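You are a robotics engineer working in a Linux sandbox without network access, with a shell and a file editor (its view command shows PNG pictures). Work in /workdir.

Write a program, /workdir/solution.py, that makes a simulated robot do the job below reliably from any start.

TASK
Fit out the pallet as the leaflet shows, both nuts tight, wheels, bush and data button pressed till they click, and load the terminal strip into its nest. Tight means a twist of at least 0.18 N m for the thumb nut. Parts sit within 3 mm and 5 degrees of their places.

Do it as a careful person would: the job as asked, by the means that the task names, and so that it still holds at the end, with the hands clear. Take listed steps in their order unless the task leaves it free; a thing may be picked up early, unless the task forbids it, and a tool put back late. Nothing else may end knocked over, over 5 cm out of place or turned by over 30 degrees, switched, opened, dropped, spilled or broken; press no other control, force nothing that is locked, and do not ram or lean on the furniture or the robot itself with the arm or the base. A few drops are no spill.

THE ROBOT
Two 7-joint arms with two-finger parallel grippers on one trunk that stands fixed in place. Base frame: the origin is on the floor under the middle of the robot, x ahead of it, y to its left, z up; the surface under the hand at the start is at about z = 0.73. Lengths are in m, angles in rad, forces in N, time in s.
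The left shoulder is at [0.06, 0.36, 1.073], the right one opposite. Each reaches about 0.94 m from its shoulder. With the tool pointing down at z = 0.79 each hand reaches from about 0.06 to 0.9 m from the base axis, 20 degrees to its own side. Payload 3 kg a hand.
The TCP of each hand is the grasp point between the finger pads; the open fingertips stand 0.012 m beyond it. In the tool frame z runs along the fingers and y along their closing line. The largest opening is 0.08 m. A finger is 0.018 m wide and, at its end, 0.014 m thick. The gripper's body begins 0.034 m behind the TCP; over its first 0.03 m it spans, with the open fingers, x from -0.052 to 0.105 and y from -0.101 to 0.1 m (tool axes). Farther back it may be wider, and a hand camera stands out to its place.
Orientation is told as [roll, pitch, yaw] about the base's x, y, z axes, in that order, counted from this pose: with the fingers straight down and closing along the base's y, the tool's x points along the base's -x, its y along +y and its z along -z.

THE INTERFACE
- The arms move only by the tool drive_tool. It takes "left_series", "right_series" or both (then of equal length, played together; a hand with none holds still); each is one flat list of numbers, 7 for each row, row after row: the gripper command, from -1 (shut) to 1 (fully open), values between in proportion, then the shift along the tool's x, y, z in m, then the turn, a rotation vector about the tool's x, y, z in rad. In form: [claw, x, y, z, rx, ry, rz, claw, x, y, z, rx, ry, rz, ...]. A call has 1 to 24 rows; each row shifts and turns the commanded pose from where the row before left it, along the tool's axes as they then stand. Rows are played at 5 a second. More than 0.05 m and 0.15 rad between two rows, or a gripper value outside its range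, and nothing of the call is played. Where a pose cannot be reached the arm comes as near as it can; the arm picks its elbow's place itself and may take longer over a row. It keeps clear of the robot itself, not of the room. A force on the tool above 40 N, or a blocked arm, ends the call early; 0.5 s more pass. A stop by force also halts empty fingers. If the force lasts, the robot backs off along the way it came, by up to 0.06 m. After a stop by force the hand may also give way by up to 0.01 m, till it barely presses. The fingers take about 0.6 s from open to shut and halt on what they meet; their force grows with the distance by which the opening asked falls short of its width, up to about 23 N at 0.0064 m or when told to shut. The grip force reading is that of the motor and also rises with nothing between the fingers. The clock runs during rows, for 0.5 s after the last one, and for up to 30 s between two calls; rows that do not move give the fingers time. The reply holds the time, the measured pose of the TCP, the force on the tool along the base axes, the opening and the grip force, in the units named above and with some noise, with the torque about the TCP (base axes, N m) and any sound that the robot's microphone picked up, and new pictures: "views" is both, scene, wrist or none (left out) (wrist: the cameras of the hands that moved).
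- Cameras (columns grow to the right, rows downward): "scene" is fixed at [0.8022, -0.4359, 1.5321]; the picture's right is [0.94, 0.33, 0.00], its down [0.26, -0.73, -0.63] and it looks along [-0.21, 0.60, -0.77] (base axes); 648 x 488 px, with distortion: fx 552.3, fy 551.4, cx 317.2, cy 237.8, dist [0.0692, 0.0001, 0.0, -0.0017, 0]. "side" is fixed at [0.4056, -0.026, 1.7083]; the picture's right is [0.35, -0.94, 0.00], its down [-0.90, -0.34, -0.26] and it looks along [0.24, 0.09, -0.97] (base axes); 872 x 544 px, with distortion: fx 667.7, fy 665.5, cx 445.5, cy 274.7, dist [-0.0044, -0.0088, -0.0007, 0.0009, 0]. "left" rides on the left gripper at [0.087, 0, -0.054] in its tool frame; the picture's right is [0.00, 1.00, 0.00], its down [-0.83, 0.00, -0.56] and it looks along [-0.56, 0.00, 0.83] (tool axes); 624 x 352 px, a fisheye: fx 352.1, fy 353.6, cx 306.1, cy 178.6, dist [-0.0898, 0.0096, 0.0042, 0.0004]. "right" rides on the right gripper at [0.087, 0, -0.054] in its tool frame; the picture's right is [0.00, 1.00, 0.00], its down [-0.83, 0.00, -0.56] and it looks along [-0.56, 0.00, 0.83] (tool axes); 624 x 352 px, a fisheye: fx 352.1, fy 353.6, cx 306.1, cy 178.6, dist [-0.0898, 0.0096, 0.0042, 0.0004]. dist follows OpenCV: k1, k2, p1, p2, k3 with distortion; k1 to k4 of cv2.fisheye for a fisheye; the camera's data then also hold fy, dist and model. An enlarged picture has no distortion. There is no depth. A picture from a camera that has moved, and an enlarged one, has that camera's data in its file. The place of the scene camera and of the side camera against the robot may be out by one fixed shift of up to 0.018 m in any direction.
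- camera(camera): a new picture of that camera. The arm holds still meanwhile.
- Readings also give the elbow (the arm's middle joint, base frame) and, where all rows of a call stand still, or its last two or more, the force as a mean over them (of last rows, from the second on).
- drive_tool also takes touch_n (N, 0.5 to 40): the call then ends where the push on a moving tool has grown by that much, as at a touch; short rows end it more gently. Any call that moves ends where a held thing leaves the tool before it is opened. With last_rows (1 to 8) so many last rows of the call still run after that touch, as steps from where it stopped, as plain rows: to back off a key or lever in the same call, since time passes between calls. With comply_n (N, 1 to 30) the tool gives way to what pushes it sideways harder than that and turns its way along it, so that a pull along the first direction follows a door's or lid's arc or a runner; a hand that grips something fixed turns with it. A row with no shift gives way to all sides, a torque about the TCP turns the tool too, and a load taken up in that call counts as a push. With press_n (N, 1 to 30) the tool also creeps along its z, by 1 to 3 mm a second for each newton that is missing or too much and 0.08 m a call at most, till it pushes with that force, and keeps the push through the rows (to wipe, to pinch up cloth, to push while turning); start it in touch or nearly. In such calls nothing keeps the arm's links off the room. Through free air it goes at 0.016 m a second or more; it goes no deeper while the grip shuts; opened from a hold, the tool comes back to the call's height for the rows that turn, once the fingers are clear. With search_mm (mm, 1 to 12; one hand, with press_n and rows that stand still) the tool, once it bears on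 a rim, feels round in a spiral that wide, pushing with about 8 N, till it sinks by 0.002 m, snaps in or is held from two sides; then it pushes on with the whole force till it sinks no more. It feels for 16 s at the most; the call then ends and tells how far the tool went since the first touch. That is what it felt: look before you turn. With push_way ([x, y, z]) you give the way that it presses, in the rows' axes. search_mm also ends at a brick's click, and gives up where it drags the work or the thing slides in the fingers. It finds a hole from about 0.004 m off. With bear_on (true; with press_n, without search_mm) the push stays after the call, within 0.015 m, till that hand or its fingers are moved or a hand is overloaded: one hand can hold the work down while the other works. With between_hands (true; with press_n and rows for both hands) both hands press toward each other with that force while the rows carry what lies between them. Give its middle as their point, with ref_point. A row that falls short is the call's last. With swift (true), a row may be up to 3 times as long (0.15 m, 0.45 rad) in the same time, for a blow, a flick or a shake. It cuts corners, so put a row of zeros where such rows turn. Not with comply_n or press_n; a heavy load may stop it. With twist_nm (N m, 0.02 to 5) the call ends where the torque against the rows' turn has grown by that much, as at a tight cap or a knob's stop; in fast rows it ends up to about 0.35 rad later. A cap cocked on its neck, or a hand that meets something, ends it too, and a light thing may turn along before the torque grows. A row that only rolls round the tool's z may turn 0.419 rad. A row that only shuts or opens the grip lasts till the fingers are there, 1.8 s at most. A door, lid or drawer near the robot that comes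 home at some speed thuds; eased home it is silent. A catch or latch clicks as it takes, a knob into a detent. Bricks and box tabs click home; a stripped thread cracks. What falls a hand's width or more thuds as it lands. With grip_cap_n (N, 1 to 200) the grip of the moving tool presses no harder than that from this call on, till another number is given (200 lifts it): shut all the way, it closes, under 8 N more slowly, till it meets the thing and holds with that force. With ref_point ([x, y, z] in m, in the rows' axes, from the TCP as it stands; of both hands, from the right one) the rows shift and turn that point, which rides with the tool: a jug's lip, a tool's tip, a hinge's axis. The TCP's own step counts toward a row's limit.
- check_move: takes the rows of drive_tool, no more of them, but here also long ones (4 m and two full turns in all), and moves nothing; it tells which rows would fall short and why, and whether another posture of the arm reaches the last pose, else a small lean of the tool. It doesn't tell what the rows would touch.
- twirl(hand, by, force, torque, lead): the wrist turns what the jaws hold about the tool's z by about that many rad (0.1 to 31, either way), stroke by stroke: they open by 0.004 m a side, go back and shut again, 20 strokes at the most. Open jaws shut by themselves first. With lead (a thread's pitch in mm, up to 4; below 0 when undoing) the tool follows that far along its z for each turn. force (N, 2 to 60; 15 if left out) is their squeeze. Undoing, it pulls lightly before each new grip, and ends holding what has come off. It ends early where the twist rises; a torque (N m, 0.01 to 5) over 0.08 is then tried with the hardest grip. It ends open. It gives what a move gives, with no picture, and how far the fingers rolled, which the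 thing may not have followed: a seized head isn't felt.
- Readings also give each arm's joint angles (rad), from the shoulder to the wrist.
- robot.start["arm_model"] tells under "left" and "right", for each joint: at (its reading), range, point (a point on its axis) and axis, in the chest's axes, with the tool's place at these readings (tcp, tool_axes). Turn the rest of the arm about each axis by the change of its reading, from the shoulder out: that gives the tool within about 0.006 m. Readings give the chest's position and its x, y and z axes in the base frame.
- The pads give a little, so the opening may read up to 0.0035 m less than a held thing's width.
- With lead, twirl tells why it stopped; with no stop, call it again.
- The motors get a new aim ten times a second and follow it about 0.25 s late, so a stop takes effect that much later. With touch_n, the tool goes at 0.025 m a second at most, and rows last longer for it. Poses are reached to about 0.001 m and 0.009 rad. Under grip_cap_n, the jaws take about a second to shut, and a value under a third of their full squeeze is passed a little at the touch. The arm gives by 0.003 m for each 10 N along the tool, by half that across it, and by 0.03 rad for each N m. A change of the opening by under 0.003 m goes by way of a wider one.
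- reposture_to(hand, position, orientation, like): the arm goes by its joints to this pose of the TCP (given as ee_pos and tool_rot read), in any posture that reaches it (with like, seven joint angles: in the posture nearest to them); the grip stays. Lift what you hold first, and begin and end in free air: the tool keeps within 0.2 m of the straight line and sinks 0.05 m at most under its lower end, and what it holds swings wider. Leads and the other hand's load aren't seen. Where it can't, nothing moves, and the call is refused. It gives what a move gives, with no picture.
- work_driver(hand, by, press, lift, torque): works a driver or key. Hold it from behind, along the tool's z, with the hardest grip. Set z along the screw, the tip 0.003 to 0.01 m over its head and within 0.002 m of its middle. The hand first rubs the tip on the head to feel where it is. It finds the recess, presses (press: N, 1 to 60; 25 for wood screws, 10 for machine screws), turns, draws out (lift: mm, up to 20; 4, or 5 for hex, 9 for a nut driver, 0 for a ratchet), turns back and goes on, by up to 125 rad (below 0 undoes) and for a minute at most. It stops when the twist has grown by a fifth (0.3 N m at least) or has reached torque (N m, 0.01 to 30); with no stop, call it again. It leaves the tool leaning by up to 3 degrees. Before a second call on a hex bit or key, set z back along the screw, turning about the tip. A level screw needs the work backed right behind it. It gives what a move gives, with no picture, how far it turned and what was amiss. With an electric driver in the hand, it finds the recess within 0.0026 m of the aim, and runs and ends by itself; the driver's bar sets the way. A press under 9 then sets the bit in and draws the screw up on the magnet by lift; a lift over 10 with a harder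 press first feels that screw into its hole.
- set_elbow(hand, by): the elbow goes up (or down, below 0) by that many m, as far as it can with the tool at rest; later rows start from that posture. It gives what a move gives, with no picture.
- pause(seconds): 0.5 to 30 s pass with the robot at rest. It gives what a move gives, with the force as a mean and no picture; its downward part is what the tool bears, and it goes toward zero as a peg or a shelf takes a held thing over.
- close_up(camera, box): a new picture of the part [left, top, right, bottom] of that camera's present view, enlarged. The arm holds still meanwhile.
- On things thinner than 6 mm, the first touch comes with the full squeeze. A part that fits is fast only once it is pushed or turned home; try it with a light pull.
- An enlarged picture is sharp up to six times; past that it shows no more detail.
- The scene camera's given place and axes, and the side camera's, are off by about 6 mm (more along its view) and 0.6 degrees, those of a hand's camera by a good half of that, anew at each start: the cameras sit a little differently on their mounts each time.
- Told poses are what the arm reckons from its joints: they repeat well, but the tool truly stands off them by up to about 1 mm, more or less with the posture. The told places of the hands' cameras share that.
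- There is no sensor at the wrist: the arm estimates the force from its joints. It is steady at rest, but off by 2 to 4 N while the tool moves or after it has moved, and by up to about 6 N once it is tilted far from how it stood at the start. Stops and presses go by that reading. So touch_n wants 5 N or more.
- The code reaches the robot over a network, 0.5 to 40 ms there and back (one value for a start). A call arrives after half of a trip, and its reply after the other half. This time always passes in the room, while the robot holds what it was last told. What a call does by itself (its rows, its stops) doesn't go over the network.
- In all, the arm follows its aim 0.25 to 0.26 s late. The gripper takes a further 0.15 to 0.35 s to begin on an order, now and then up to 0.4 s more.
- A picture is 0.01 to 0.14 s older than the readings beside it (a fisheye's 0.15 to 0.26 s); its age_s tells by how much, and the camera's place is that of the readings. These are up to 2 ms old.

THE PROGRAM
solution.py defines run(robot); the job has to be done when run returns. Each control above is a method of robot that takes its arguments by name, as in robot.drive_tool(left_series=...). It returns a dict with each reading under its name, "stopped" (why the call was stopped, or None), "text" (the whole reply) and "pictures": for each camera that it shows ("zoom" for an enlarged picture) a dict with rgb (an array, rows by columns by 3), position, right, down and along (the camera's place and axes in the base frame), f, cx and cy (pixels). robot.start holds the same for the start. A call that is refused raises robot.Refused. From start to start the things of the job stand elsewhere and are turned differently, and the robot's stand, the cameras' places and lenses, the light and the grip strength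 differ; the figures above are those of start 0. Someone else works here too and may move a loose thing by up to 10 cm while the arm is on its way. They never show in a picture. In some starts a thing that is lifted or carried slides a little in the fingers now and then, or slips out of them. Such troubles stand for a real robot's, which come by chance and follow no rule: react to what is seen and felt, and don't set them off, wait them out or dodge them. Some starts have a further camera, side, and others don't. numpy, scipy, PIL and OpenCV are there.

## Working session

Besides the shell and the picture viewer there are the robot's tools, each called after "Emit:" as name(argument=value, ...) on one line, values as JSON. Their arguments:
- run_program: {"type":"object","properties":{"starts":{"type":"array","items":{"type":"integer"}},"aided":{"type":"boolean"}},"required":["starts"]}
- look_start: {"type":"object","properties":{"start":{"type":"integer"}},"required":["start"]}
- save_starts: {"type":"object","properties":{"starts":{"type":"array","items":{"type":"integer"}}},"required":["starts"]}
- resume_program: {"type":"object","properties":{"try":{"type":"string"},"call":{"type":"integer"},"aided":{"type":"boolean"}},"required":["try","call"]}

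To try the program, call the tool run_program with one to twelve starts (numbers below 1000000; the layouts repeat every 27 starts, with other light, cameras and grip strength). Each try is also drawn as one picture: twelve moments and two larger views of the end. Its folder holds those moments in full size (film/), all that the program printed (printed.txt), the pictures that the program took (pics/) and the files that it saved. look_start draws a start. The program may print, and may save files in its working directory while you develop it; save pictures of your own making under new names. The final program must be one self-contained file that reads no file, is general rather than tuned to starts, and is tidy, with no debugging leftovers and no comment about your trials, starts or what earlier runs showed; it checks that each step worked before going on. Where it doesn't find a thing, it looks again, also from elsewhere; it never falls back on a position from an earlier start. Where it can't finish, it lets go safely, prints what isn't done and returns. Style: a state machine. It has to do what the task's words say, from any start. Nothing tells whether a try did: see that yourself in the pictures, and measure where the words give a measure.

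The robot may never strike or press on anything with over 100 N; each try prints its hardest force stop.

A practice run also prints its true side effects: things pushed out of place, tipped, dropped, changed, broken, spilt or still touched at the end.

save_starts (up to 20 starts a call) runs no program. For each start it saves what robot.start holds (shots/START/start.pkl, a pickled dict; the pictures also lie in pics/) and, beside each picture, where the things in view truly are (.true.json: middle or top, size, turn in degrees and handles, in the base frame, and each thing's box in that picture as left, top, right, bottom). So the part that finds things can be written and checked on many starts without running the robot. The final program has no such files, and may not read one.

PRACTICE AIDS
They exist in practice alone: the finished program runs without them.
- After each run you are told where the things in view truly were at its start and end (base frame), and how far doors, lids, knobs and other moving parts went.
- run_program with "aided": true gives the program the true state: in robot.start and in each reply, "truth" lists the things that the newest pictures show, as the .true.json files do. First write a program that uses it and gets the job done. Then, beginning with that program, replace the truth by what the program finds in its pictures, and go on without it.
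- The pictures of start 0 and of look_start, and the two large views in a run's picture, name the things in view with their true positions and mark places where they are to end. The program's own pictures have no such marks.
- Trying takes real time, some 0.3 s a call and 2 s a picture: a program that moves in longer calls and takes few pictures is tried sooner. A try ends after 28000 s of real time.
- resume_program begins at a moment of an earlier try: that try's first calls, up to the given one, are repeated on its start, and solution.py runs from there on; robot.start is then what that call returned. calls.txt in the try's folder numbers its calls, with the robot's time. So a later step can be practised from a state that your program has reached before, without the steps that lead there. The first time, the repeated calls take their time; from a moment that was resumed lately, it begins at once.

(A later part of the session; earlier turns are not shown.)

Emit:
run_program(starts=[14,17,19,26,47,50,38,29,32,35,27,37], aided=true)

```text
start 14: the program ran to its end; ended at 910 s after 605 calls; force stops 0; side effects: none; picture: runs/031_start14/film.png
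truly, at the start (base frame, m): steel dowel middle [0.63, 0.145, 0.758], turned -90.0 degrees; steel dowel middle [0.695, 0.145, 0.758], turned -90.0 degrees; nest block middle [0.78, 0.215, 0.748], turned -90.0 degrees; sensor flag middle [0.7, -0.13, 0.757], turned -90.0 degrees; terminal strip middle [0.573, 0.034, 0.748], turned 61.0 degrees; corner wheel middle [0.653, 0.391, 0.736], turned 58.0 degrees; corner wheel middle [0.585, 0.162, 0.746], turned 70.0 degrees; corner wheel middle [0.7, 0.312, 0.746], turned 149.0 degrees; corner wheel middle [0.69, 0.181, 0.746], turned -90.0 degrees; thumb nut middle [0.617, -0.278, 0.747], turned 78.0 degrees; thumb nut middle [0.691, -0.221, 0.747], turned -164.0 degrees; index bush middle [0.841, -0.236, 0.74], turned 61.0 degrees; data button middle [0.594, -0.129, 0.75], turned -169.0 degrees; blue hose plug middle [0.682, -0.424, 0.747], turned -112.0 degrees; pallet plate middle [0.74, 0.01, 0.763], turned -90.0 degrees; pallet kit board middle [0.7, 0.01, 0.741], turned -90.0 degrees
truly, at the end (base frame, m): steel dowel middle [0.758, -0.02, 0.766], turned -89.0 degrees; steel dowel middle [0.758, 0.04, 0.766], turned -103.0 degrees; nest block middle [0.739, 0.011, 0.766], turned -90.0 degrees; sensor flag middle [0.7, -0.13, 0.757], turned -90.0 degrees; terminal strip middle [0.573, 0.034, 0.748], turned 61.0 degrees; corner wheel middle [0.686, 0.079, 0.766], turned 58.0 degrees; corner wheel middle [0.793, -0.059, 0.766], turned 85.0 degrees; corner wheel middle [0.794, 0.079, 0.766], turned 152.0 degrees; corner wheel middle [0.685, -0.059, 0.766], turned -61.0 degrees; thumb nut middle [0.739, -0.052, 0.781], turned 77.0 degrees; thumb nut middle [0.74, 0.072, 0.781], turned 132.0 degrees; index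 bush middle [0.841, -0.236, 0.74], turned 61.0 degrees; data button middle [0.73, -0.003, 0.778], turned -134.0 degrees; blue hose plug middle [0.682, -0.424, 0.747], turned -112.0 degrees; red hose plug middle [0.727, -0.424, 0.747], turned -112.0 degrees
CARRY: dropped on purpose
CARRY: dropped on purpose
CARRY: dropped on purpose
SURVEY: not found: data button
SURVEY: not found: data button
SURVEY: not found: data button
SURVEY: not found: data button
Not done: data button, bush, flag, terminal strip
t 910 calls 605 mishaps 7 cpu 178 elbow y 0.39

start 17: the program ran to its end; ended at 469 s after 307 calls; force stops 0; side effects: none; picture: runs/031_start17/film.png
truly, at the start (base frame, m): steel dowel middle [0.63, 0.145, 0.758], turned -90.0 degrees; steel dowel middle [0.695, 0.145, 0.758], turned -90.0 degrees; nest block middle [0.608, 0.015, 0.748], turned -74.0 degrees; sensor flag middle [0.7, -0.13, 0.757], turned -90.0 degrees; terminal strip middle [0.579, -0.288, 0.748], turned -173.0 degrees; corner wheel middle [0.884, 0.335, 0.736], turned -126.0 degrees; corner wheel middle [0.733, 0.409, 0.736], turned 169.0 degrees; corner wheel middle [0.799, 0.202, 0.746], turned -12.0 degrees; corner wheel middle [0.668, 0.384, 0.736], turned 162.0 degrees; thumb nut middle [0.572, -0.14, 0.747], turned 164.0 degrees; thumb nut middle [0.572, -0.205, 0.747], turned -149.0 degrees; index bush middle [0.73, -0.181, 0.75], turned -100.0 degrees; data button middle [0.783, -0.177, 0.75], turned -109.0 degrees; pallet kit board middle [0.7, 0.01, 0.741], turned -90.0 degrees; pallet plate middle [0.74, 0.01, 0.763], turned -90.0 degrees; blue hose plug middle [0.682, -0.424, 0.747], turned -112.0 degrees
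truly, at the end (base frame, m): steel dowel middle [0.758, -0.02, 0.766], turned -91.0 degrees; steel dowel middle [0.759, 0.04, 0.766], turned -90.0 degrees; nest block middle [0.666, 0.011, 0.766], turned -90.0 degrees; sensor flag middle [0.7, -0.13, 0.757], turned -90.0 degrees; terminal strip middle [0.579, -0.288, 0.748], turned -173.0 degrees; corner wheel middle [0.884, 0.335, 0.736], turned -126.0 degrees; corner wheel middle [0.733, 0.409, 0.736], turned 169.0 degrees; corner wheel middle [0.799, 0.202, 0.746], turned -12.0 degrees; corner wheel middle [0.668, 0.384, 0.736], turned 162.0 degrees; thumb nut middle [0.572, -0.14, 0.747], turned 164.0 degrees; thumb nut middle [0.572, -0.205, 0.747], turned -149.0 degrees; index bush middle [0.73, -0.181, 0.75], turned -100.0 degrees; data button middle [0.783, -0.177, 0.75], turned -109.0 degrees; blue hose plug middle [0.682, -0.424, 0.747], turned -112.0 degrees; red hose plug middle [0.727, -0.424, 0.747], turned -112.0 degrees
CARRY: dropped on purpose
CARRY: dropped on purpose
CARRY: the left arm was stopped in row 8 (left hand): the held thing left the tool; the commanded pose is now the measured one
CHOOSE: there is no way to go on with the nest
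CHOOSE: there is no way to go on with the nest
CHOOSE: there is no way to go on with the nest
Not done: nest, thumb nut, thumb nut, wheel, wheel, wheel, wheel, data button, bush, flag, terminal strip
t 469 calls 307 mishaps 6 cpu 195 elbow y 0.38

start 19: the program ran to its end; ended at 758 s after 524 calls; force stops 0; side effects: none; picture: runs/031_start19/film.png
truly, at the start (base frame, m): steel dowel middle [0.63, 0.295, 0.758], turned -90.0 degrees; steel dowel middle [0.695, 0.295, 0.758], turned -90.0 degrees; nest block middle [0.807, 0.451, 0.748], turned 4.0 degrees; sensor flag middle [0.7, 0.02, 0.757], turned -90.0 degrees; terminal strip middle [0.58, 0.013, 0.748], turned 89.0 degrees; corner wheel middle [0.652, 0.456, 0.746], turned 76.0 degrees; corner wheel middle [0.583, 0.18, 0.746], turned -175.0 degrees; corner wheel middle [0.732, 0.343, 0.746], turned 112.0 degrees; corner wheel middle [0.617, 0.122, 0.746], turned 91.0 degrees; thumb nut middle [0.676, -0.107, 0.747], turned -178.0 degrees; thumb nut middle [0.611, 0.232, 0.747], turned -18.0 degrees; index bush middle [0.584, -0.057, 0.75], turned 27.0 degrees; data button middle [0.731, 0.002, 0.75], turned 155.0 degrees; blue hose plug middle [0.682, -0.274, 0.747], turned -112.0 degrees; red hose plug middle [0.727, -0.274, 0.747], turned -112.0 degrees; pallet plate middle [0.74, 0.16, 0.763], turned -90.0 degrees
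truly, at the end (base frame, m): steel dowel middle [0.759, 0.189, 0.766], turned -95.0 degrees; steel dowel middle [0.758, 0.129, 0.766], turned -126.0 degrees; nest block middle [0.74, 0.159, 0.766], turned -91.0 degrees; sensor flag middle [0.69, 0.184, 0.765], turned -90.0 degrees; terminal strip middle [0.733, 0.159, 0.776], turned 90.0 degrees; corner wheel middle [0.685, 0.091, 0.766], turned 46.0 degrees; corner wheel middle [0.794, 0.229, 0.766], turned -175.0 degrees; corner wheel middle [0.686, 0.229, 0.766], turned 113.0 degrees; corner wheel middle [0.793, 0.091, 0.766], turned 92.0 degrees; thumb nut middle [0.739, 0.098, 0.781], turned 137.0 degrees; thumb nut middle [0.74, 0.222, 0.781], turned -62.0 degrees; index bush middle [0.691, 0.134, 0.76], turned -49.0 degrees; data button middle [0.789, 0.16, 0.759], turned -175.0 degrees; blue hose plug middle [0.682, -0.274, 0.747], turned -112.0 degrees; red hose plug middle [0.727, -0.274, 0.747], turned -112.0 degrees
CARRY: dropped on purpose
CARRY: dropped on purpose
CARRY: dropped on purpose
CARRY: dropped on purpose
The pallet is fitted out.
t 758 calls 524 mishaps 4 cpu 72 elbow y 0.39

start 26: the program ran to its end; ended at 472 s after 334 calls; force stops 0; side effects: none; picture: runs/031_start26/film.png
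truly, at the start (base frame, m): steel dowel middle [0.63, 0.295, 0.758], turned -90.0 degrees; steel dowel middle [0.695, 0.295, 0.758], turned -90.0 degrees; nest block middle [0.78, 0.365, 0.748], turned -90.0 degrees; sensor flag middle [0.7, 0.02, 0.757], turned -90.0 degrees; terminal strip middle [0.571, 0.003, 0.748], turned 64.0 degrees; corner wheel middle [0.805, 0.522, 0.736], turned 163.0 degrees; corner wheel middle [0.597, 0.24, 0.746], turned 24.0 degrees; corner wheel middle [0.636, 0.459, 0.746], turned 38.0 degrees; corner wheel middle [0.867, 0.443, 0.736], turned 111.0 degrees; thumb nut middle [0.57, -0.078, 0.747], turned -42.0 degrees; thumb nut middle [0.758, -0.004, 0.747], turned -10.0 degrees; index bush middle [0.655, -0.189, 0.74], turned 171.0 degrees; data button middle [0.656, -0.127, 0.75], turned -79.0 degrees; blue hose plug middle [0.682, -0.274, 0.747], turned -112.0 degrees; red hose plug middle [0.727, -0.274, 0.747], turned -112.0 degrees; pallet plate middle [0.74, 0.16, 0.763], turned -90.0 degrees
truly, at the end (base frame, m): steel dowel middle [0.758, 0.13, 0.766], turned -90.0 degrees; steel dowel middle [0.758, 0.19, 0.766], turned -91.0 degrees; nest block middle [0.74, 0.16, 0.766], turned -90.0 degrees; sensor flag middle [0.7, 0.02, 0.757], turned -90.0 degrees; terminal strip middle [0.571, 0.003, 0.748], turned 64.0 degrees; corner wheel middle [0.805, 0.522, 0.736], turned 163.0 degrees; corner wheel middle [0.597, 0.24, 0.746], turned 24.0 degrees; corner wheel middle [0.636, 0.459, 0.746], turned 38.0 degrees; corner wheel middle [0.867, 0.443, 0.736], turned 111.0 degrees; thumb nut middle [0.639, 0.102, 0.747], turned -130.0 degrees; thumb nut middle [0.74, 0.222, 0.781], turned -42.0 degrees; index bush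 middle [0.655, -0.189, 0.74], turned 171.0 degrees; data button middle [0.656, -0.127, 0.75], turned -79.0 degrees; blue hose plug middle [0.682, -0.274, 0.747], turned -112.0 degrees; red hose plug middle [0.727, -0.274, 0.747], turned -112.0 degrees
CARRY: dropped on purpose
CARRY: dropped on purpose
CHOOSE: there is no way to go on with the thumb nut
CHOOSE: there is no way to go on with the thumb nut
CHOOSE: there is no way to go on with the thumb nut
CHOOSE: there is no way to go on with the thumb nut
Not done: thumb nut, wheel, wheel, wheel, wheel, data button, bush, flag, terminal strip
t 472 calls 334 mishaps 6 cpu 87 elbow y 0.41

start 47: the program ran to its end; ended at 636 s after 424 calls; force stops 0; side effects: none; picture: runs/031_start47/film.png
truly, at the start (base frame, m): steel dowel middle [0.68, 0.145, 0.758], turned -90.0 degrees; steel dowel middle [0.745, 0.145, 0.758], turned -90.0 degrees; nest block middle [0.83, 0.215, 0.748], turned -90.0 degrees; sensor flag middle [0.75, -0.13, 0.757], turned -90.0 degrees; terminal strip middle [0.781, -0.308, 0.747], turned -41.0 degrees; corner wheel middle [0.903, 0.364, 0.736], turned -173.0 degrees; corner wheel middle [0.657, 0.098, 0.746], turned 170.0 degrees; corner wheel middle [0.632, 0.183, 0.746], turned 66.0 degrees; corner wheel middle [0.684, 0.044, 0.746], turned -169.0 degrees; thumb nut middle [0.594, 0.074, 0.738], turned 58.0 degrees; thumb nut middle [0.769, -0.181, 0.747], turned 47.0 degrees; index bush middle [0.673, -0.349, 0.739], turned 152.0 degrees; data button middle [0.602, -0.227, 0.74], turned 151.0 degrees; pallet kit board middle [0.75, 0.01, 0.741], turned -90.0 degrees; pallet plate middle [0.79, 0.01, 0.763], turned -90.0 degrees
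truly, at the end (base frame, m): steel dowel middle [0.779, 0.039, 0.766], turned -89.0 degrees; steel dowel middle [0.779, -0.021, 0.766], turned -89.0 degrees; nest block middle [0.759, 0.01, 0.784], turned -92.0 degrees; sensor flag middle [0.75, -0.13, 0.757], turned -90.0 degrees; terminal strip middle [0.781, -0.308, 0.747], turned -41.0 degrees; corner wheel middle [0.903, 0.364, 0.736], turned -173.0 degrees; corner wheel middle [0.657, 0.098, 0.746], turned 170.0 degrees; corner wheel middle [0.632, 0.183, 0.746], turned 66.0 degrees; corner wheel middle [0.646, 0.038, 0.746], turned -166.0 degrees; thumb nut middle [0.594, 0.074, 0.738], turned 58.0 degrees; thumb nut middle [0.769, -0.181, 0.747], turned 47.0 degrees; index bush middle [0.673, -0.349, 0.739], turned 152.0 degrees; data button middle [0.602, -0.227, 0.74], turned 151.0 degrees; blue hose plug middle [0.732, -0.424, 0.747], turned -112.0 degrees
CARRY: dropped on purpose
CARRY: the left arm was stopped in row 4 (left hand): the held thing left the tool; the commanded pose is now the measured one
CHOOSE: there is no way to go on with the dowel
CHOOSE: there is no way to go on with the dowel
CHOOSE: there is no way to go on with the dowel
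CHOOSE: there is no way to go on with the dowel
Not done: dowel, dowel, nest, thumb nut, thumb nut, wheel, wheel, wheel, wheel, data button, bush, flag, terminal strip
t 636 calls 424 mishaps 6 cpu 325 elbow y 0.40

start 50: the program ran to its end; ended at 949 s after 635 calls; force stops 0; side effects: none; picture: runs/031_start50/film.png
truly, at the start (base frame, m): steel dowel middle [0.73, 0.145, 0.758], turned -90.0 degrees; steel dowel middle [0.795, 0.145, 0.758], turned -90.0 degrees; nest block middle [0.88, 0.215, 0.748], turned -90.0 degrees; sensor flag middle [0.8, -0.13, 0.757], turned -90.0 degrees; terminal strip middle [0.709, -0.003, 0.748], turned 38.0 degrees; corner wheel middle [0.656, 0.115, 0.736], turned -45.0 degrees; corner wheel middle [0.655, 0.066, 0.736], turned -154.0 degrees; corner wheel middle [0.783, 0.327, 0.742], turned 169.0 degrees; corner wheel middle [0.648, 0.219, 0.736], turned -161.0 degrees; thumb nut middle [0.653, -0.209, 0.738], turned -165.0 degrees; thumb nut middle [0.645, -0.126, 0.738], turned 63.0 degrees; index bush middle [0.86, -0.099, 0.75], turned -19.0 degrees; data button middle [0.648, -0.259, 0.742], turned -102.0 degrees
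truly, at the end (base frame, m): steel dowel middle [0.781, -0.021, 0.766], turned -83.0 degrees; steel dowel middle [0.78, 0.039, 0.766], turned -97.0 degrees; nest block middle [0.762, 0.009, 0.766], turned -89.0 degrees; sensor flag middle [0.799, -0.13, 0.757], turned -90.0 degrees; terminal strip middle [0.715, -0.159, 0.748], turned 90.0 degrees; corner wheel middle [0.707, 0.077, 0.766], turned -30.0 degrees; corner wheel middle [0.816, -0.06, 0.766], turned -169.0 degrees; corner wheel middle [0.708, -0.061, 0.766], turned 139.0 degrees; corner wheel middle [0.815, 0.078, 0.766], turned -160.0 degrees; thumb nut middle [0.761, 0.071, 0.781], turned 158.0 degrees; thumb nut middle [0.762, -0.053, 0.781], turned 3.0 degrees; index bush middle [0.859, -0.1, 0.75], turned -19.0 degrees; data button middle [0.648, -0.259, 0.742], turned -102.0 degrees
APPROACH: the nest is not where it was
CARRY: dropped on purpose
CARRY: dropped on purpose
CARRY: the left arm was stopped in row 8 (left hand): the held thing left the tool; the commanded pose is now the measured one
CARRY: dropped on purpose
CHOOSE: there is no way to go on with the data button
CHOOSE: there is no way to go on with the data button
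CHOOSE: there is no way to go on with the data button
CHOOSE: there is no way to go on with the data button
Not done: data button, bush, flag, terminal strip
t 950 calls 635 mishaps 9 cpu 161 elbow y 0.40

start 38: the program ran to its end; ended at 876 s after 489 calls; force stops 0; side effects: none; picture: runs/031_start38/film.png
truly, at the start (base frame, m): steel dowel middle [0.63, 0.145, 0.758], turned -90.0 degrees; steel dowel middle [0.695, 0.145, 0.758], turned -90.0 degrees; nest block middle [0.78, 0.215, 0.748], turned -90.0 degrees; sensor flag middle [0.7, -0.13, 0.757], turned -90.0 degrees; terminal strip middle [0.626, -0.214, 0.748], turned -99.0 degrees; corner wheel middle [0.689, 0.229, 0.746], turned 129.0 degrees; corner wheel middle [0.806, 0.377, 0.736], turned -161.0 degrees; corner wheel middle [0.695, 0.28, 0.746], turned -90.0 degrees; corner wheel middle [0.695, 0.364, 0.736], turned 18.0 degrees; thumb nut middle [0.635, -0.337, 0.738], turned 144.0 degrees; thumb nut middle [0.559, -0.053, 0.739], turned -23.0 degrees; index bush middle [0.614, 0.064, 0.75], turned -64.0 degrees; data button middle [0.761, -0.195, 0.75], turned 54.0 degrees; blue hose plug middle [0.682, -0.424, 0.747], turned -112.0 degrees; red hose plug middle [0.727, -0.424, 0.747], turned -112.0 degrees; pallet kit board middle [0.7, 0.01, 0.741], turned -90.0 degrees
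truly, at the end (base frame, m): steel dowel middle [0.759, -0.021, 0.766], turned 80.0 degrees; steel dowel middle [0.759, 0.04, 0.766], turned -90.0 degrees; nest block middle [0.747, 0.042, 0.794], turned -90.0 degrees; sensor flag middle [0.7, -0.13, 0.757], turned -90.0 degrees; terminal strip middle [0.626, -0.214, 0.748], turned -99.0 degrees; corner wheel middle [0.689, 0.229, 0.746], turned 129.0 degrees; corner wheel middle [0.806, 0.377, 0.736], turned -161.0 degrees; corner wheel middle [0.695, 0.28, 0.746], turned -90.0 degrees; corner wheel middle [0.695, 0.364, 0.736], turned 18.0 degrees; thumb nut middle [0.635, -0.337, 0.738], turned 144.0 degrees; thumb nut middle [0.559, -0.054, 0.739], turned -23.0 degrees; index bush middle [0.614, 0.064, 0.75], turned -65.0 degrees; data button middle [0.761, -0.195, 0.75], turned 54.0 degrees; blue hose plug middle [0.682, -0.424, 0.747], turned -112.0 degrees; red hose plug middle [0.727, -0.424, 0.747], turned -112.0 degrees
CARRY: dropped on purpose
CARRY: dropped on purpose
CHOOSE: there is no way to go on with the dowel
CHOOSE: there is no way to go on with the dowel
SURVEY: not found: nest
SURVEY: not found: nest
Not done: dowel, dowel, nest, thumb nut, thumb nut, wheel, wheel, wheel, wheel, data button, bush, flag, terminal strip
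t 876 calls 489 mishaps 6 cpu 504 elbow y 0.39

start 29: the program ran to its end; ended at 878 s after 597 calls; force stops 0; side effects: none; picture: runs/031_start29/film.png
truly, at the start (base frame, m): steel dowel middle [0.63, 0.245, 0.758], turned -90.0 degrees; steel dowel middle [0.695, 0.245, 0.758], turned -90.0 degrees; nest block middle [0.78, 0.315, 0.748], turned -90.0 degrees; sensor flag middle [0.7, -0.03, 0.757], turned -90.0 degrees; terminal strip middle [0.79, -0.159, 0.748], turned 130.0 degrees; corner wheel middle [0.602, 0.176, 0.746], turned -2.0 degrees; corner wheel middle [0.632, 0.04, 0.746], turned 122.0 degrees; corner wheel middle [0.858, 0.358, 0.736], turned 80.0 degrees; corner wheel middle [0.716, 0.381, 0.746], turned 60.0 degrees; thumb nut middle [0.616, 0.113, 0.747], turned 8.0 degrees; thumb nut middle [0.624, -0.157, 0.747], turned 41.0 degrees; index bush middle [0.703, -0.255, 0.739], turned -7.0 degrees; data button middle [0.575, 0.067, 0.75], turned 98.0 degrees; blue hose plug middle [0.682, -0.324, 0.747], turned -112.0 degrees; red hose plug middle [0.727, -0.324, 0.747], turned -112.0 degrees
truly, at the end (base frame, m): steel dowel middle [0.758, 0.14, 0.766], turned -101.0 degrees; steel dowel middle [0.759, 0.08, 0.766], turned -80.0 degrees; nest block middle [0.74, 0.11, 0.766], turned -90.0 degrees; sensor flag middle [0.69, 0.134, 0.765], turned -90.0 degrees; terminal strip middle [0.734, 0.11, 0.776], turned -90.0 degrees; corner wheel middle [0.686, 0.041, 0.766], turned 1.0 degrees; corner wheel middle [0.686, 0.179, 0.766], turned 122.0 degrees; corner wheel middle [0.794, 0.041, 0.766], turned 97.0 degrees; corner wheel middle [0.794, 0.179, 0.766], turned 61.0 degrees; thumb nut middle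 [0.74, 0.172, 0.781], turned -21.0 degrees; thumb nut middle [0.74, 0.048, 0.781], turned 12.0 degrees; index bush middle [0.691, 0.084, 0.76], turned -60.0 degrees; data button middle [0.789, 0.11, 0.759], turned 83.0 degrees; blue hose plug middle [0.682, -0.324, 0.747], turned -112.0 degrees; red hose plug middle [0.727, -0.324, 0.747], turned -112.0 degrees
APPROACH: the wheel is not where it was
CARRY: dropped on purpose
APPROACH: the wheel is not where it was
CARRY: dropped on purpose
The pallet is fitted out.
t 878 calls 597 mishaps 4 cpu 93 elbow y 0.41

start 32: the program ran to its end; ended at 775 s after 511 calls; force stops 0; side effects: none; picture: runs/031_start32/film.png
truly, at the start (base frame, m): steel dowel middle [0.68, 0.195, 0.758], turned -90.0 degrees; steel dowel middle [0.745, 0.195, 0.758], turned -90.0 degrees; nest block middle [0.812, 0.377, 0.747], turned 137.0 degrees; sensor flag middle [0.75, -0.08, 0.757], turned -90.0 degrees; terminal strip middle [0.821, -0.296, 0.738], turned 10.0 degrees; corner wheel middle [0.667, 0.275, 0.746], turned -115.0 degrees; corner wheel middle [0.638, 0.087, 0.746], turned -75.0 degrees; corner wheel middle [0.688, 0.142, 0.746], turned -35.0 degrees; corner wheel middle [0.714, 0.235, 0.746], turned 6.0 degrees; thumb nut middle [0.622, -0.215, 0.747], turned 179.0 degrees; thumb nut middle [0.593, -0.02, 0.738], turned -174.0 degrees; index bush middle [0.816, -0.231, 0.75], turned 64.0 degrees; data button middle [0.708, -0.199, 0.75], turned 19.0 degrees; blue hose plug middle [0.732, -0.374, 0.747], turned -112.0 degrees; red hose plug middle [0.777, -0.374, 0.747], turned -112.0 degrees; pallet kit board middle [0.75, 0.06, 0.741], turned -90.0 degrees
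truly, at the end (base frame, m): steel dowel middle [0.768, 0.029, 0.766], turned -143.0 degrees; steel dowel middle [0.768, 0.089, 0.766], turned -96.0 degrees; nest block middle [0.749, 0.059, 0.766], turned -91.0 degrees; sensor flag middle [0.7, 0.084, 0.765], turned -91.0 degrees; terminal strip middle [0.743, 0.06, 0.776], turned 89.0 degrees; corner wheel middle [0.695, -0.009, 0.766], turned -117.0 degrees; corner wheel middle [0.696, 0.129, 0.766], turned -91.0 degrees; corner wheel middle [0.803, -0.01, 0.766], turned -52.0 degrees; corner wheel middle [0.804, 0.128, 0.766], turned -4.0 degrees; thumb nut middle [0.749, -0.002, 0.781], turned -170.0 degrees; thumb nut middle [0.75, 0.122, 0.781], turned 151.0 degrees; index bush middle [0.7, 0.034, 0.76], turned 64.0 degrees; data button middle [0.798, 0.059, 0.759], turned 53.0 degrees; blue hose plug middle [0.732, -0.374, 0.747], turned -112.0 degrees
CARRY: dropped on purpose
CARRY: dropped on purpose
The pallet is fitted out.
t 774 calls 511 mishaps 2 cpu 65 elbow y 0.43

start 35: the program ran to its end; ended at 1036 s after 710 calls; force stops 0; side effects: none; picture: runs/031_start35/film.png
truly, at the start (base frame, m): steel dowel middle [0.68, 0.145, 0.758], turned -90.0 degrees; steel dowel middle [0.745, 0.145, 0.758], turned -90.0 degrees; nest block middle [0.836, 0.336, 0.746], turned -75.0 degrees; sensor flag middle [0.75, -0.13, 0.757], turned -90.0 degrees; terminal strip middle [0.699, -0.31, 0.746], turned 142.0 degrees; corner wheel middle [0.639, 0.118, 0.746], turned 10.0 degrees; corner wheel middle [0.628, 0.186, 0.746], turned 93.0 degrees; corner wheel middle [0.611, 0.246, 0.741], turned 78.0 degrees; corner wheel middle [0.851, 0.207, 0.746], turned 126.0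 degrees; thumb nut middle [0.778, -0.16, 0.747], turned -90.0 degrees; thumb nut middle [0.809, -0.309, 0.742], turned -51.0 degrees; index bush middle [0.609, -0.022, 0.74], turned 160.0 degrees; data button middle [0.682, 0.003, 0.75], turned 44.0 degrees; blue hose plug middle [0.732, -0.424, 0.747], turned -112.0 degrees; red hose plug middle [0.777, -0.424, 0.747], turned -112.0 degrees; pallet kit board middle [0.75, 0.01, 0.741], turned -90.0 degrees
truly, at the end (base frame, m): steel dowel middle [0.776, 0.039, 0.766], turned -93.0 degrees; steel dowel middle [0.776, -0.021, 0.766], turned -80.0 degrees; nest block middle [0.757, 0.01, 0.766], turned -90.0 degrees; sensor flag middle [0.707, 0.033, 0.765], turned -90.0 degrees; terminal strip middle [0.75, 0.01, 0.776], turned 90.0 degrees; corner wheel middle [0.811, -0.06, 0.766], turned 41.0 degrees; corner wheel middle [0.703, 0.078, 0.766], turned 107.0 degrees; corner wheel middle [0.703, -0.06, 0.766], turned 74.0 degrees; corner wheel middle [0.811, 0.078, 0.766], turned 110.0 degrees; thumb nut middle [0.757, -0.053, 0.781], turned -105.0 degrees; thumb nut middle [0.757, 0.071, 0.781], turned -3.0 degrees; index bush middle [0.708, -0.017, 0.76], turned -180.0 degrees; data button middle [0.806, 0.009, 0.759], turned 29.0 degrees; blue hose plug middle [0.732, -0.424, 0.747], turned -112.0 degrees
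CARRY: dropped on purpose
PULL_PALLET: it found no way there; nothing moved
PULL_PALLET: it found no way there; nothing moved
CARRY: dropped on purpose
CHOOSE: there is no way to go on with the thumb nut
CARRY: dropped on purpose
CARRY: dropped on purpose
The pallet is fitted out.
t 1036 calls 710 mishaps 7 cpu 133 elbow y 0.40

start 27: the program ran to its end; ended at 976 s after 632 calls; force stops 0; side effects: none; picture: runs/031_start27/film.png
truly, at the start (base frame, m): steel dowel middle [0.63, 0.145, 0.758], turned -90.0 degrees; steel dowel middle [0.695, 0.145, 0.758], turned -90.0 degrees; nest block middle [0.78, 0.215, 0.748], turned -90.0 degrees; sensor flag middle [0.7, -0.13, 0.757], turned -90.0 degrees; terminal strip middle [0.77, -0.144, 0.748], turned -17.0 degrees; corner wheel middle [0.867, 0.344, 0.736], turned 55.0 degrees; corner wheel middle [0.694, 0.405, 0.736], turned -44.0 degrees; corner wheel middle [0.607, 0.403, 0.736], turned 102.0 degrees; corner wheel middle [0.562, 0.181, 0.742], turned 148.0 degrees; thumb nut middle [0.659, -0.153, 0.747], turned 78.0 degrees; thumb nut middle [0.554, -0.008, 0.738], turned 100.0 degrees; index bush middle [0.622, -0.051, 0.75], turned 171.0 degrees; data button middle [0.604, -0.204, 0.75], turned 3.0 degrees; blue hose plug middle [0.682, -0.424, 0.747], turned -112.0 degrees; red hose plug middle [0.727, -0.424, 0.747], turned -112.0 degrees; pallet kit board middle [0.7, 0.01, 0.741], turned -90.0 degrees
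truly, at the end (base frame, m): steel dowel middle [0.758, -0.02, 0.766], turned -90.0 degrees; steel dowel middle [0.758, 0.04, 0.766], turned -98.0 degrees; nest block middle [0.74, 0.011, 0.766], turned -90.0 degrees; sensor flag middle [0.69, 0.034, 0.765], turned -89.0 degrees; terminal strip middle [0.746, -0.045, 0.797], turned 51.0 degrees; corner wheel middle [0.794, 0.079, 0.766], turned 54.0 degrees; corner wheel middle [0.685, -0.059, 0.766], turned -44.0 degrees; corner wheel middle [0.686, 0.079, 0.766], turned 102.0 degrees; corner wheel middle [0.793, -0.059, 0.766], turned -150.0 degrees; thumb nut middle [0.739, -0.052, 0.781], turned 48.0 degrees; thumb nut middle [0.74, 0.072, 0.781], turned 70.0 degrees; index bush middle [0.69, -0.016, 0.76], turned 172.0 degrees; data button middle [0.788, 0.01, 0.759], turned -11.0 degrees; blue hose plug middle [0.682, -0.424, 0.747], turned -112.0 degrees; red hose plug middle [0.727, -0.424, 0.747], turned -112.0 degrees
CARRY: the right arm was stopped as its elbow swivelled
CARRY: dropped on purpose
CARRY: dropped on purpose
SURVEY: not found: thumb nut
SURVEY: not found: thumb nut
SURVEY: not found: thumb nut
SURVEY: not found: thumb nut
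Not done: thumb nut, terminal strip
t 976 calls 632 mishaps 7 cpu 130 elbow y 0.40

start 37: the program ran to its end; ended at 851 s after 561 calls; force stops 0; side effects: none; picture: runs/031_start37/film.png
truly, at the start (base frame, m): steel dowel middle [0.63, 0.145, 0.758], turned -90.0 degrees; steel dowel middle [0.695, 0.145, 0.758], turned -90.0 degrees; nest block middle [0.8, 0.285, 0.748], turned 175.0 degrees; sensor flag middle [0.7, -0.13, 0.757], turned -90.0 degrees; terminal strip middle [0.674, -0.333, 0.738], turned -175.0 degrees; corner wheel middle [0.653, 0.232, 0.746], turned -173.0 degrees; corner wheel middle [0.641, 0.182, 0.746], turned -117.0 degrees; corner wheel middle [0.58, 0.239, 0.746], turned 115.0 degrees; corner wheel middle [0.6, 0.055, 0.746], turned 118.0 degrees; thumb nut middle [0.586, -0.256, 0.747], turned -127.0 degrees; thumb nut middle [0.797, -0.156, 0.747], turned -91.0 degrees; index bush middle [0.59, -0.026, 0.75], turned -77.0 degrees; data button middle [0.772, -0.322, 0.74], turned 180.0 degrees; blue hose plug middle [0.682, -0.424, 0.747], turned -112.0 degrees; red hose plug middle [0.727, -0.424, 0.747], turned -112.0 degrees; pallet kit board middle [0.7, 0.01, 0.741], turned -90.0 degrees
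truly, at the end (base frame, m): steel dowel middle [0.758, -0.02, 0.766], turned -76.0 degrees; steel dowel middle [0.758, 0.04, 0.766], turned -103.0 degrees; nest block middle [0.739, 0.01, 0.766], turned -90.0 degrees; sensor flag middle [0.689, 0.034, 0.765], turned -91.0 degrees; terminal strip middle [0.732, 0.01, 0.776], turned -90.0 degrees; corner wheel middle [0.685, -0.059, 0.766], turned 158.0 degrees; corner wheel middle [0.686, 0.079, 0.766], turned -132.0 degrees; corner wheel middle [0.793, -0.06, 0.766], turned 85.0 degrees; corner wheel middle [0.794, 0.078, 0.766], turned 103.0 degrees; thumb nut middle [0.739, -0.052, 0.781], turned -145.0 degrees; thumb nut middle [0.74, 0.072, 0.781], turned -102.0 degrees; index bush middle [0.69, -0.016, 0.76], turned -77.0 degrees; data button middle [0.788, 0.009, 0.759], turned 135.0 degrees; blue hose plug middle [0.682, -0.424, 0.747], turned -112.0 degrees; red hose plug middle [0.727, -0.424, 0.747], turned -112.0 degrees
CARRY: dropped on purpose
CARRY: dropped on purpose
CARRY: dropped on purpose
CARRY: dropped on purpose
CARRY: dropped on purpose
The pallet is fitted out.
t 851 calls 561 mishaps 5 cpu 94 elbow y 0.38
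```

```bash
cd /workdir; python lg.py 031 | sed 's/RECO INSP SURV/R/g; s/ DROP: DROPPED/ D/g; s/CARRY: dropped on purpose//g'
```

```text
start14 gf ['37.0'] SURV dowR:6S dowL:6S nesL <<103 D nest 3/8 at [767.1 146.3 809.3] tilt 0.2 yaw -0.4>> R nesL:6 nutR nutR:6 Tt nutR nutR:6 Tt wheL:6S wheL:6 wheL <<334 D wheel 2/8 at [726.5 245.9 769.8] tilt 0.2 yaw -116.0>> R wheR:6 wheL:6S butL <<401 D data button 5/8 at [732.7 -29.2 815. ] tilt 0.2 yaw -86.4>> R <<403 SURVEY: not found: data button>> R <<459 SURVEY: not found: data button>> R <<511 SURVEY: not found: data button>> R <<563 SURVEY: not found: data button>>
start17 gf ['32.7'] SURV dowL <<64 D dowel 1/6 at [694.8 145.  781.2] tilt 0.2 yaw -90.4>> R dowR:6S dowL:6S nesL <<144 D nest 2/6 at [641.6  13.6 791.6] tilt 0.1 yaw 12.2>> R nesL <<186 CARRY: the left arm was stopped in row 8 (left hand): the held thing left the tool; the commanded>> R <<226 CHOOSE: there is no way to go on with the nest>> R <<262 CHOOSE: there is no way to go on with the nest>> R <<305 CHOOSE: there is no way to go on with the nest>>
start19 gf ['42.8'] SURV dowL:6S dowL <<80 D dowel 2/7 at [706.3 261.6 785.3] tilt 0.3 yaw -89.6>> R dowL(27/30) dowL:6S nesL:6 nutL <<160 D thumb nut 3/6 at [688.4 151.9 794.7] tilt 0.2 yaw -179.7>> R nutL:6 Tt nutL:6 Tt wheL:6S wheL:6S wheL:6 wheL:6S butL <<380 D data button 6/6 at [788.6 160.  783.8] tilt 0.3 yaw -89.8>> R busL <<419 D bush 10/14 at [664.2  86.  797.3] tilt 4.4 yaw -112.4>> R busL*(30/60) busL:6 flaL flaL:6 strL strL:6 INSP
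start26 gf ['42.0'] SURV dowL:6S dowL:6S nesL <<100 D nest 8/8 at [739.9 160.3 805.8] tilt 0.2 yaw -0.0>> R nutL <<143 D thumb nut 6/11 at [671.6 102.5 793.7] tilt 0.1 yaw -129.0>> R nutL:6S Tt <<243 CHOOSE: there is no way to go on with the thumb nut>> R <<269 CHOOSE: there is no way to go on with the thumb nut>> R <<303 CHOOSE: there is no way to go on with the thumb nut>> R <<332 CHOOSE: there is no way to go on with the thumb nut>>
start27 gf ['45.3'] SURV dowL:6S dowL:6 nesL:6 nutR:6 Tt nutL nutL:6 Tt wheL:6 wheL:6S wheL wheL:6S wheR <<299 CARRY: the right arm was stopped as its elbow swivelled>> R wheR:6S butR:6S busR busR:6S flaR flaR <<395 D flag 7/7 at [688.2  34.5 786. ] tilt 0.3 yaw 0.2>> R strR strR <<429 D terminal strip 9/15 at [745.8 -44.6 809.2] tilt 0.2 yaw -38.8>> R <<453 SURVEY: not found: thumb nut>> R <<499 SURVEY: not found: thumb nut>> R <<542 SURVEY: not found: thumb nut>> R <<594 SURVEY: not found: thumb nut>>
start29 gf ['36.2'] SURV dowL:6 dowL:12S:12S:6S nesL:6 nutL:6 Tt nutL:6 Tt wheL:6S wheL:6S wheL <<274 APPROACH: the wheel is not where it was>> R wheR <<320 D wheel 4/4 at [687.1  42.3 789.8] tilt 0.0 yaw -60.0>> R wheL:6S wheL(30/60) wheL <<381 APPROACH: the wheel is not where it was>> R wheL wheL:6 butL:6S busR* <<463 D bush 10/11 at [591.2  81.1 770.9] tilt 90.0 yaw 0.1>> R busL*(30/60) busL:6 flaL:6 strR(30/30) strR:6 INSP
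start32 gf ['27.6'] SURV wheL* PULL dowL:6S dowL <<127 D dowel 7/7 at [768.2  29.9 786.1] tilt 0.1 yaw -105.6>> R nesL* nesL:6 nutL:6S Tt nutR:6 Tt wheL:6S wheL:6 wheL:6S wheL:6S butL(30/30):6S busR:6 flaR flaR:6 strR strR <<466 D terminal strip 5/13 at [ 791.3 -168.8  772.4] tilt 2.0 yaw -51.3>> R strR strR:6 INSP
start35 gf ['35.9'] SURV butR* butR* <<68 D data button 1/2 at [663.1  20.3 773. ] tilt 0.0 yaw -89.9>> R PULL R PULL R PULL dowL:6S dowL:6S nesL <<265 D nest 10/10 at [757.4  10.1 804.8] tilt 0.2 yaw -1.0>> R nutR nutR:6 Tt nutR(36/20) <<376 CHOOSE: there is no way to go on with the thumb nut>> R nutR(20/35) nutR(24/30):12 Tt wheL <<489 D wheel 5/8 at [677.3 114.2 787.6] tilt 0.4 yaw -75.1>> R wheL:6S wheR:6S wheR:6S wheL:6 butL:6S busL busL <<618 D bush 2/5 at [641.1 -19.5 773. ] tilt 0.3 yaw -120.6>> R busR busL:6 flaR flaR:6S strR:6 INSP
start37 gf ['21.0'] SURV dowL <<65 D dowel 6/6 at [758.4  40.2 786.8] tilt 0.3 yaw -89.9>> R dowR:12S nesL <<127 D nest 3/14 at [786.  221.3 815.5] tilt 0.2 yaw -73.0>> R nesL:6 nutR <<194 D thumb nut 1/8 at [ 607.4 -226.8  771.7] tilt 0.2 yaw -90.0>> R nutR:12 Tt nutR nutR:6 Tt wheL:6S wheL:6S wheL:6S wheR:6S butR:12S busR:6 flaR <<491 D flag 7/7 at [689.9  33.5 786.3] tilt 0.2 yaw -0.2>> R strR* <<519 D terminal strip 3/14 at [ 658.2 -292.8  770.1] tilt 10.1 yaw -71.1>> R strR:6 INSP
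start38 gf ['33.3'] SURV dowL:6 dowL <<80 D dowel 3/8 at [672.6  90.9 802.2] tilt 0.4 yaw -105.1>> R dowR(20/55) dowR* dowR* dowR* dowL(45/45):6S nesL <<198 D nest 6/8 at [746.1  45.1 811. ] tilt 0.0 yaw -0.2>> R <<275 CHOOSE: there is no way to go on with the dowel>> R <<340 CHOOSE: there is no way to go on with the dowel>> R <<342 SURVEY: not found: nest>> R <<414 SURVEY: not found: nest>>
start47 gf ['23.1'] SURV wheR* PULL dowL dowL:6 dowL:6S nesL <<140 D nest 1/8 at [830.7 215.9 778.2] tilt 0.2 yaw -0.8>> R nesL <<178 CARRY: the left arm was stopped in row 4 (left hand): the held thing left the tool; the commanded>> R <<263 CHOOSE: there is no way to go on with the dowel>> R <<308 CHOOSE: there is no way to go on with the dowel>> R <<365 CHOOSE: there is no way to go on with the dowel>> R <<422 CHOOSE: there is no way to go on with the dowel>>
start50 gf ['22.6'] SURV strR* PULL dowL:6 dowL:6S nesL* <<132 APPROACH: the nest is not where it was>> R nesL* <<179 D nest 10/12 at [798.5 222.9 785.1] tilt 1.8 yaw 75.0>> R nesL:6 nutR <<247 D thumb nut 3/6 at [704.3 -88.4 796.8] tilt 0.1 yaw -104.9>> R nutR:6S Tt nutL:6 Tt wheL:6 wheL:6 wheL(30/10) wheL <<446 CARRY: the left arm was stopped in row 8 (left hand): the held thing left the tool; the commanded>> R wheL <<484 D wheel 8/10 at [714.9 -24.6 793.5] tilt 0.2 yaw -102.9>> R wheR:6S wheL(41/40) wheL(35/35):6S <<563 CHOOSE: there is no way to go on with the data button>> R <<586 CHOOSE: there is no way to go on with the data button>> R <<609 CHOOSE: there is no way to go on with the data button>> R <<633 CHOOSE: there is no way to go on with the data button>>
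```

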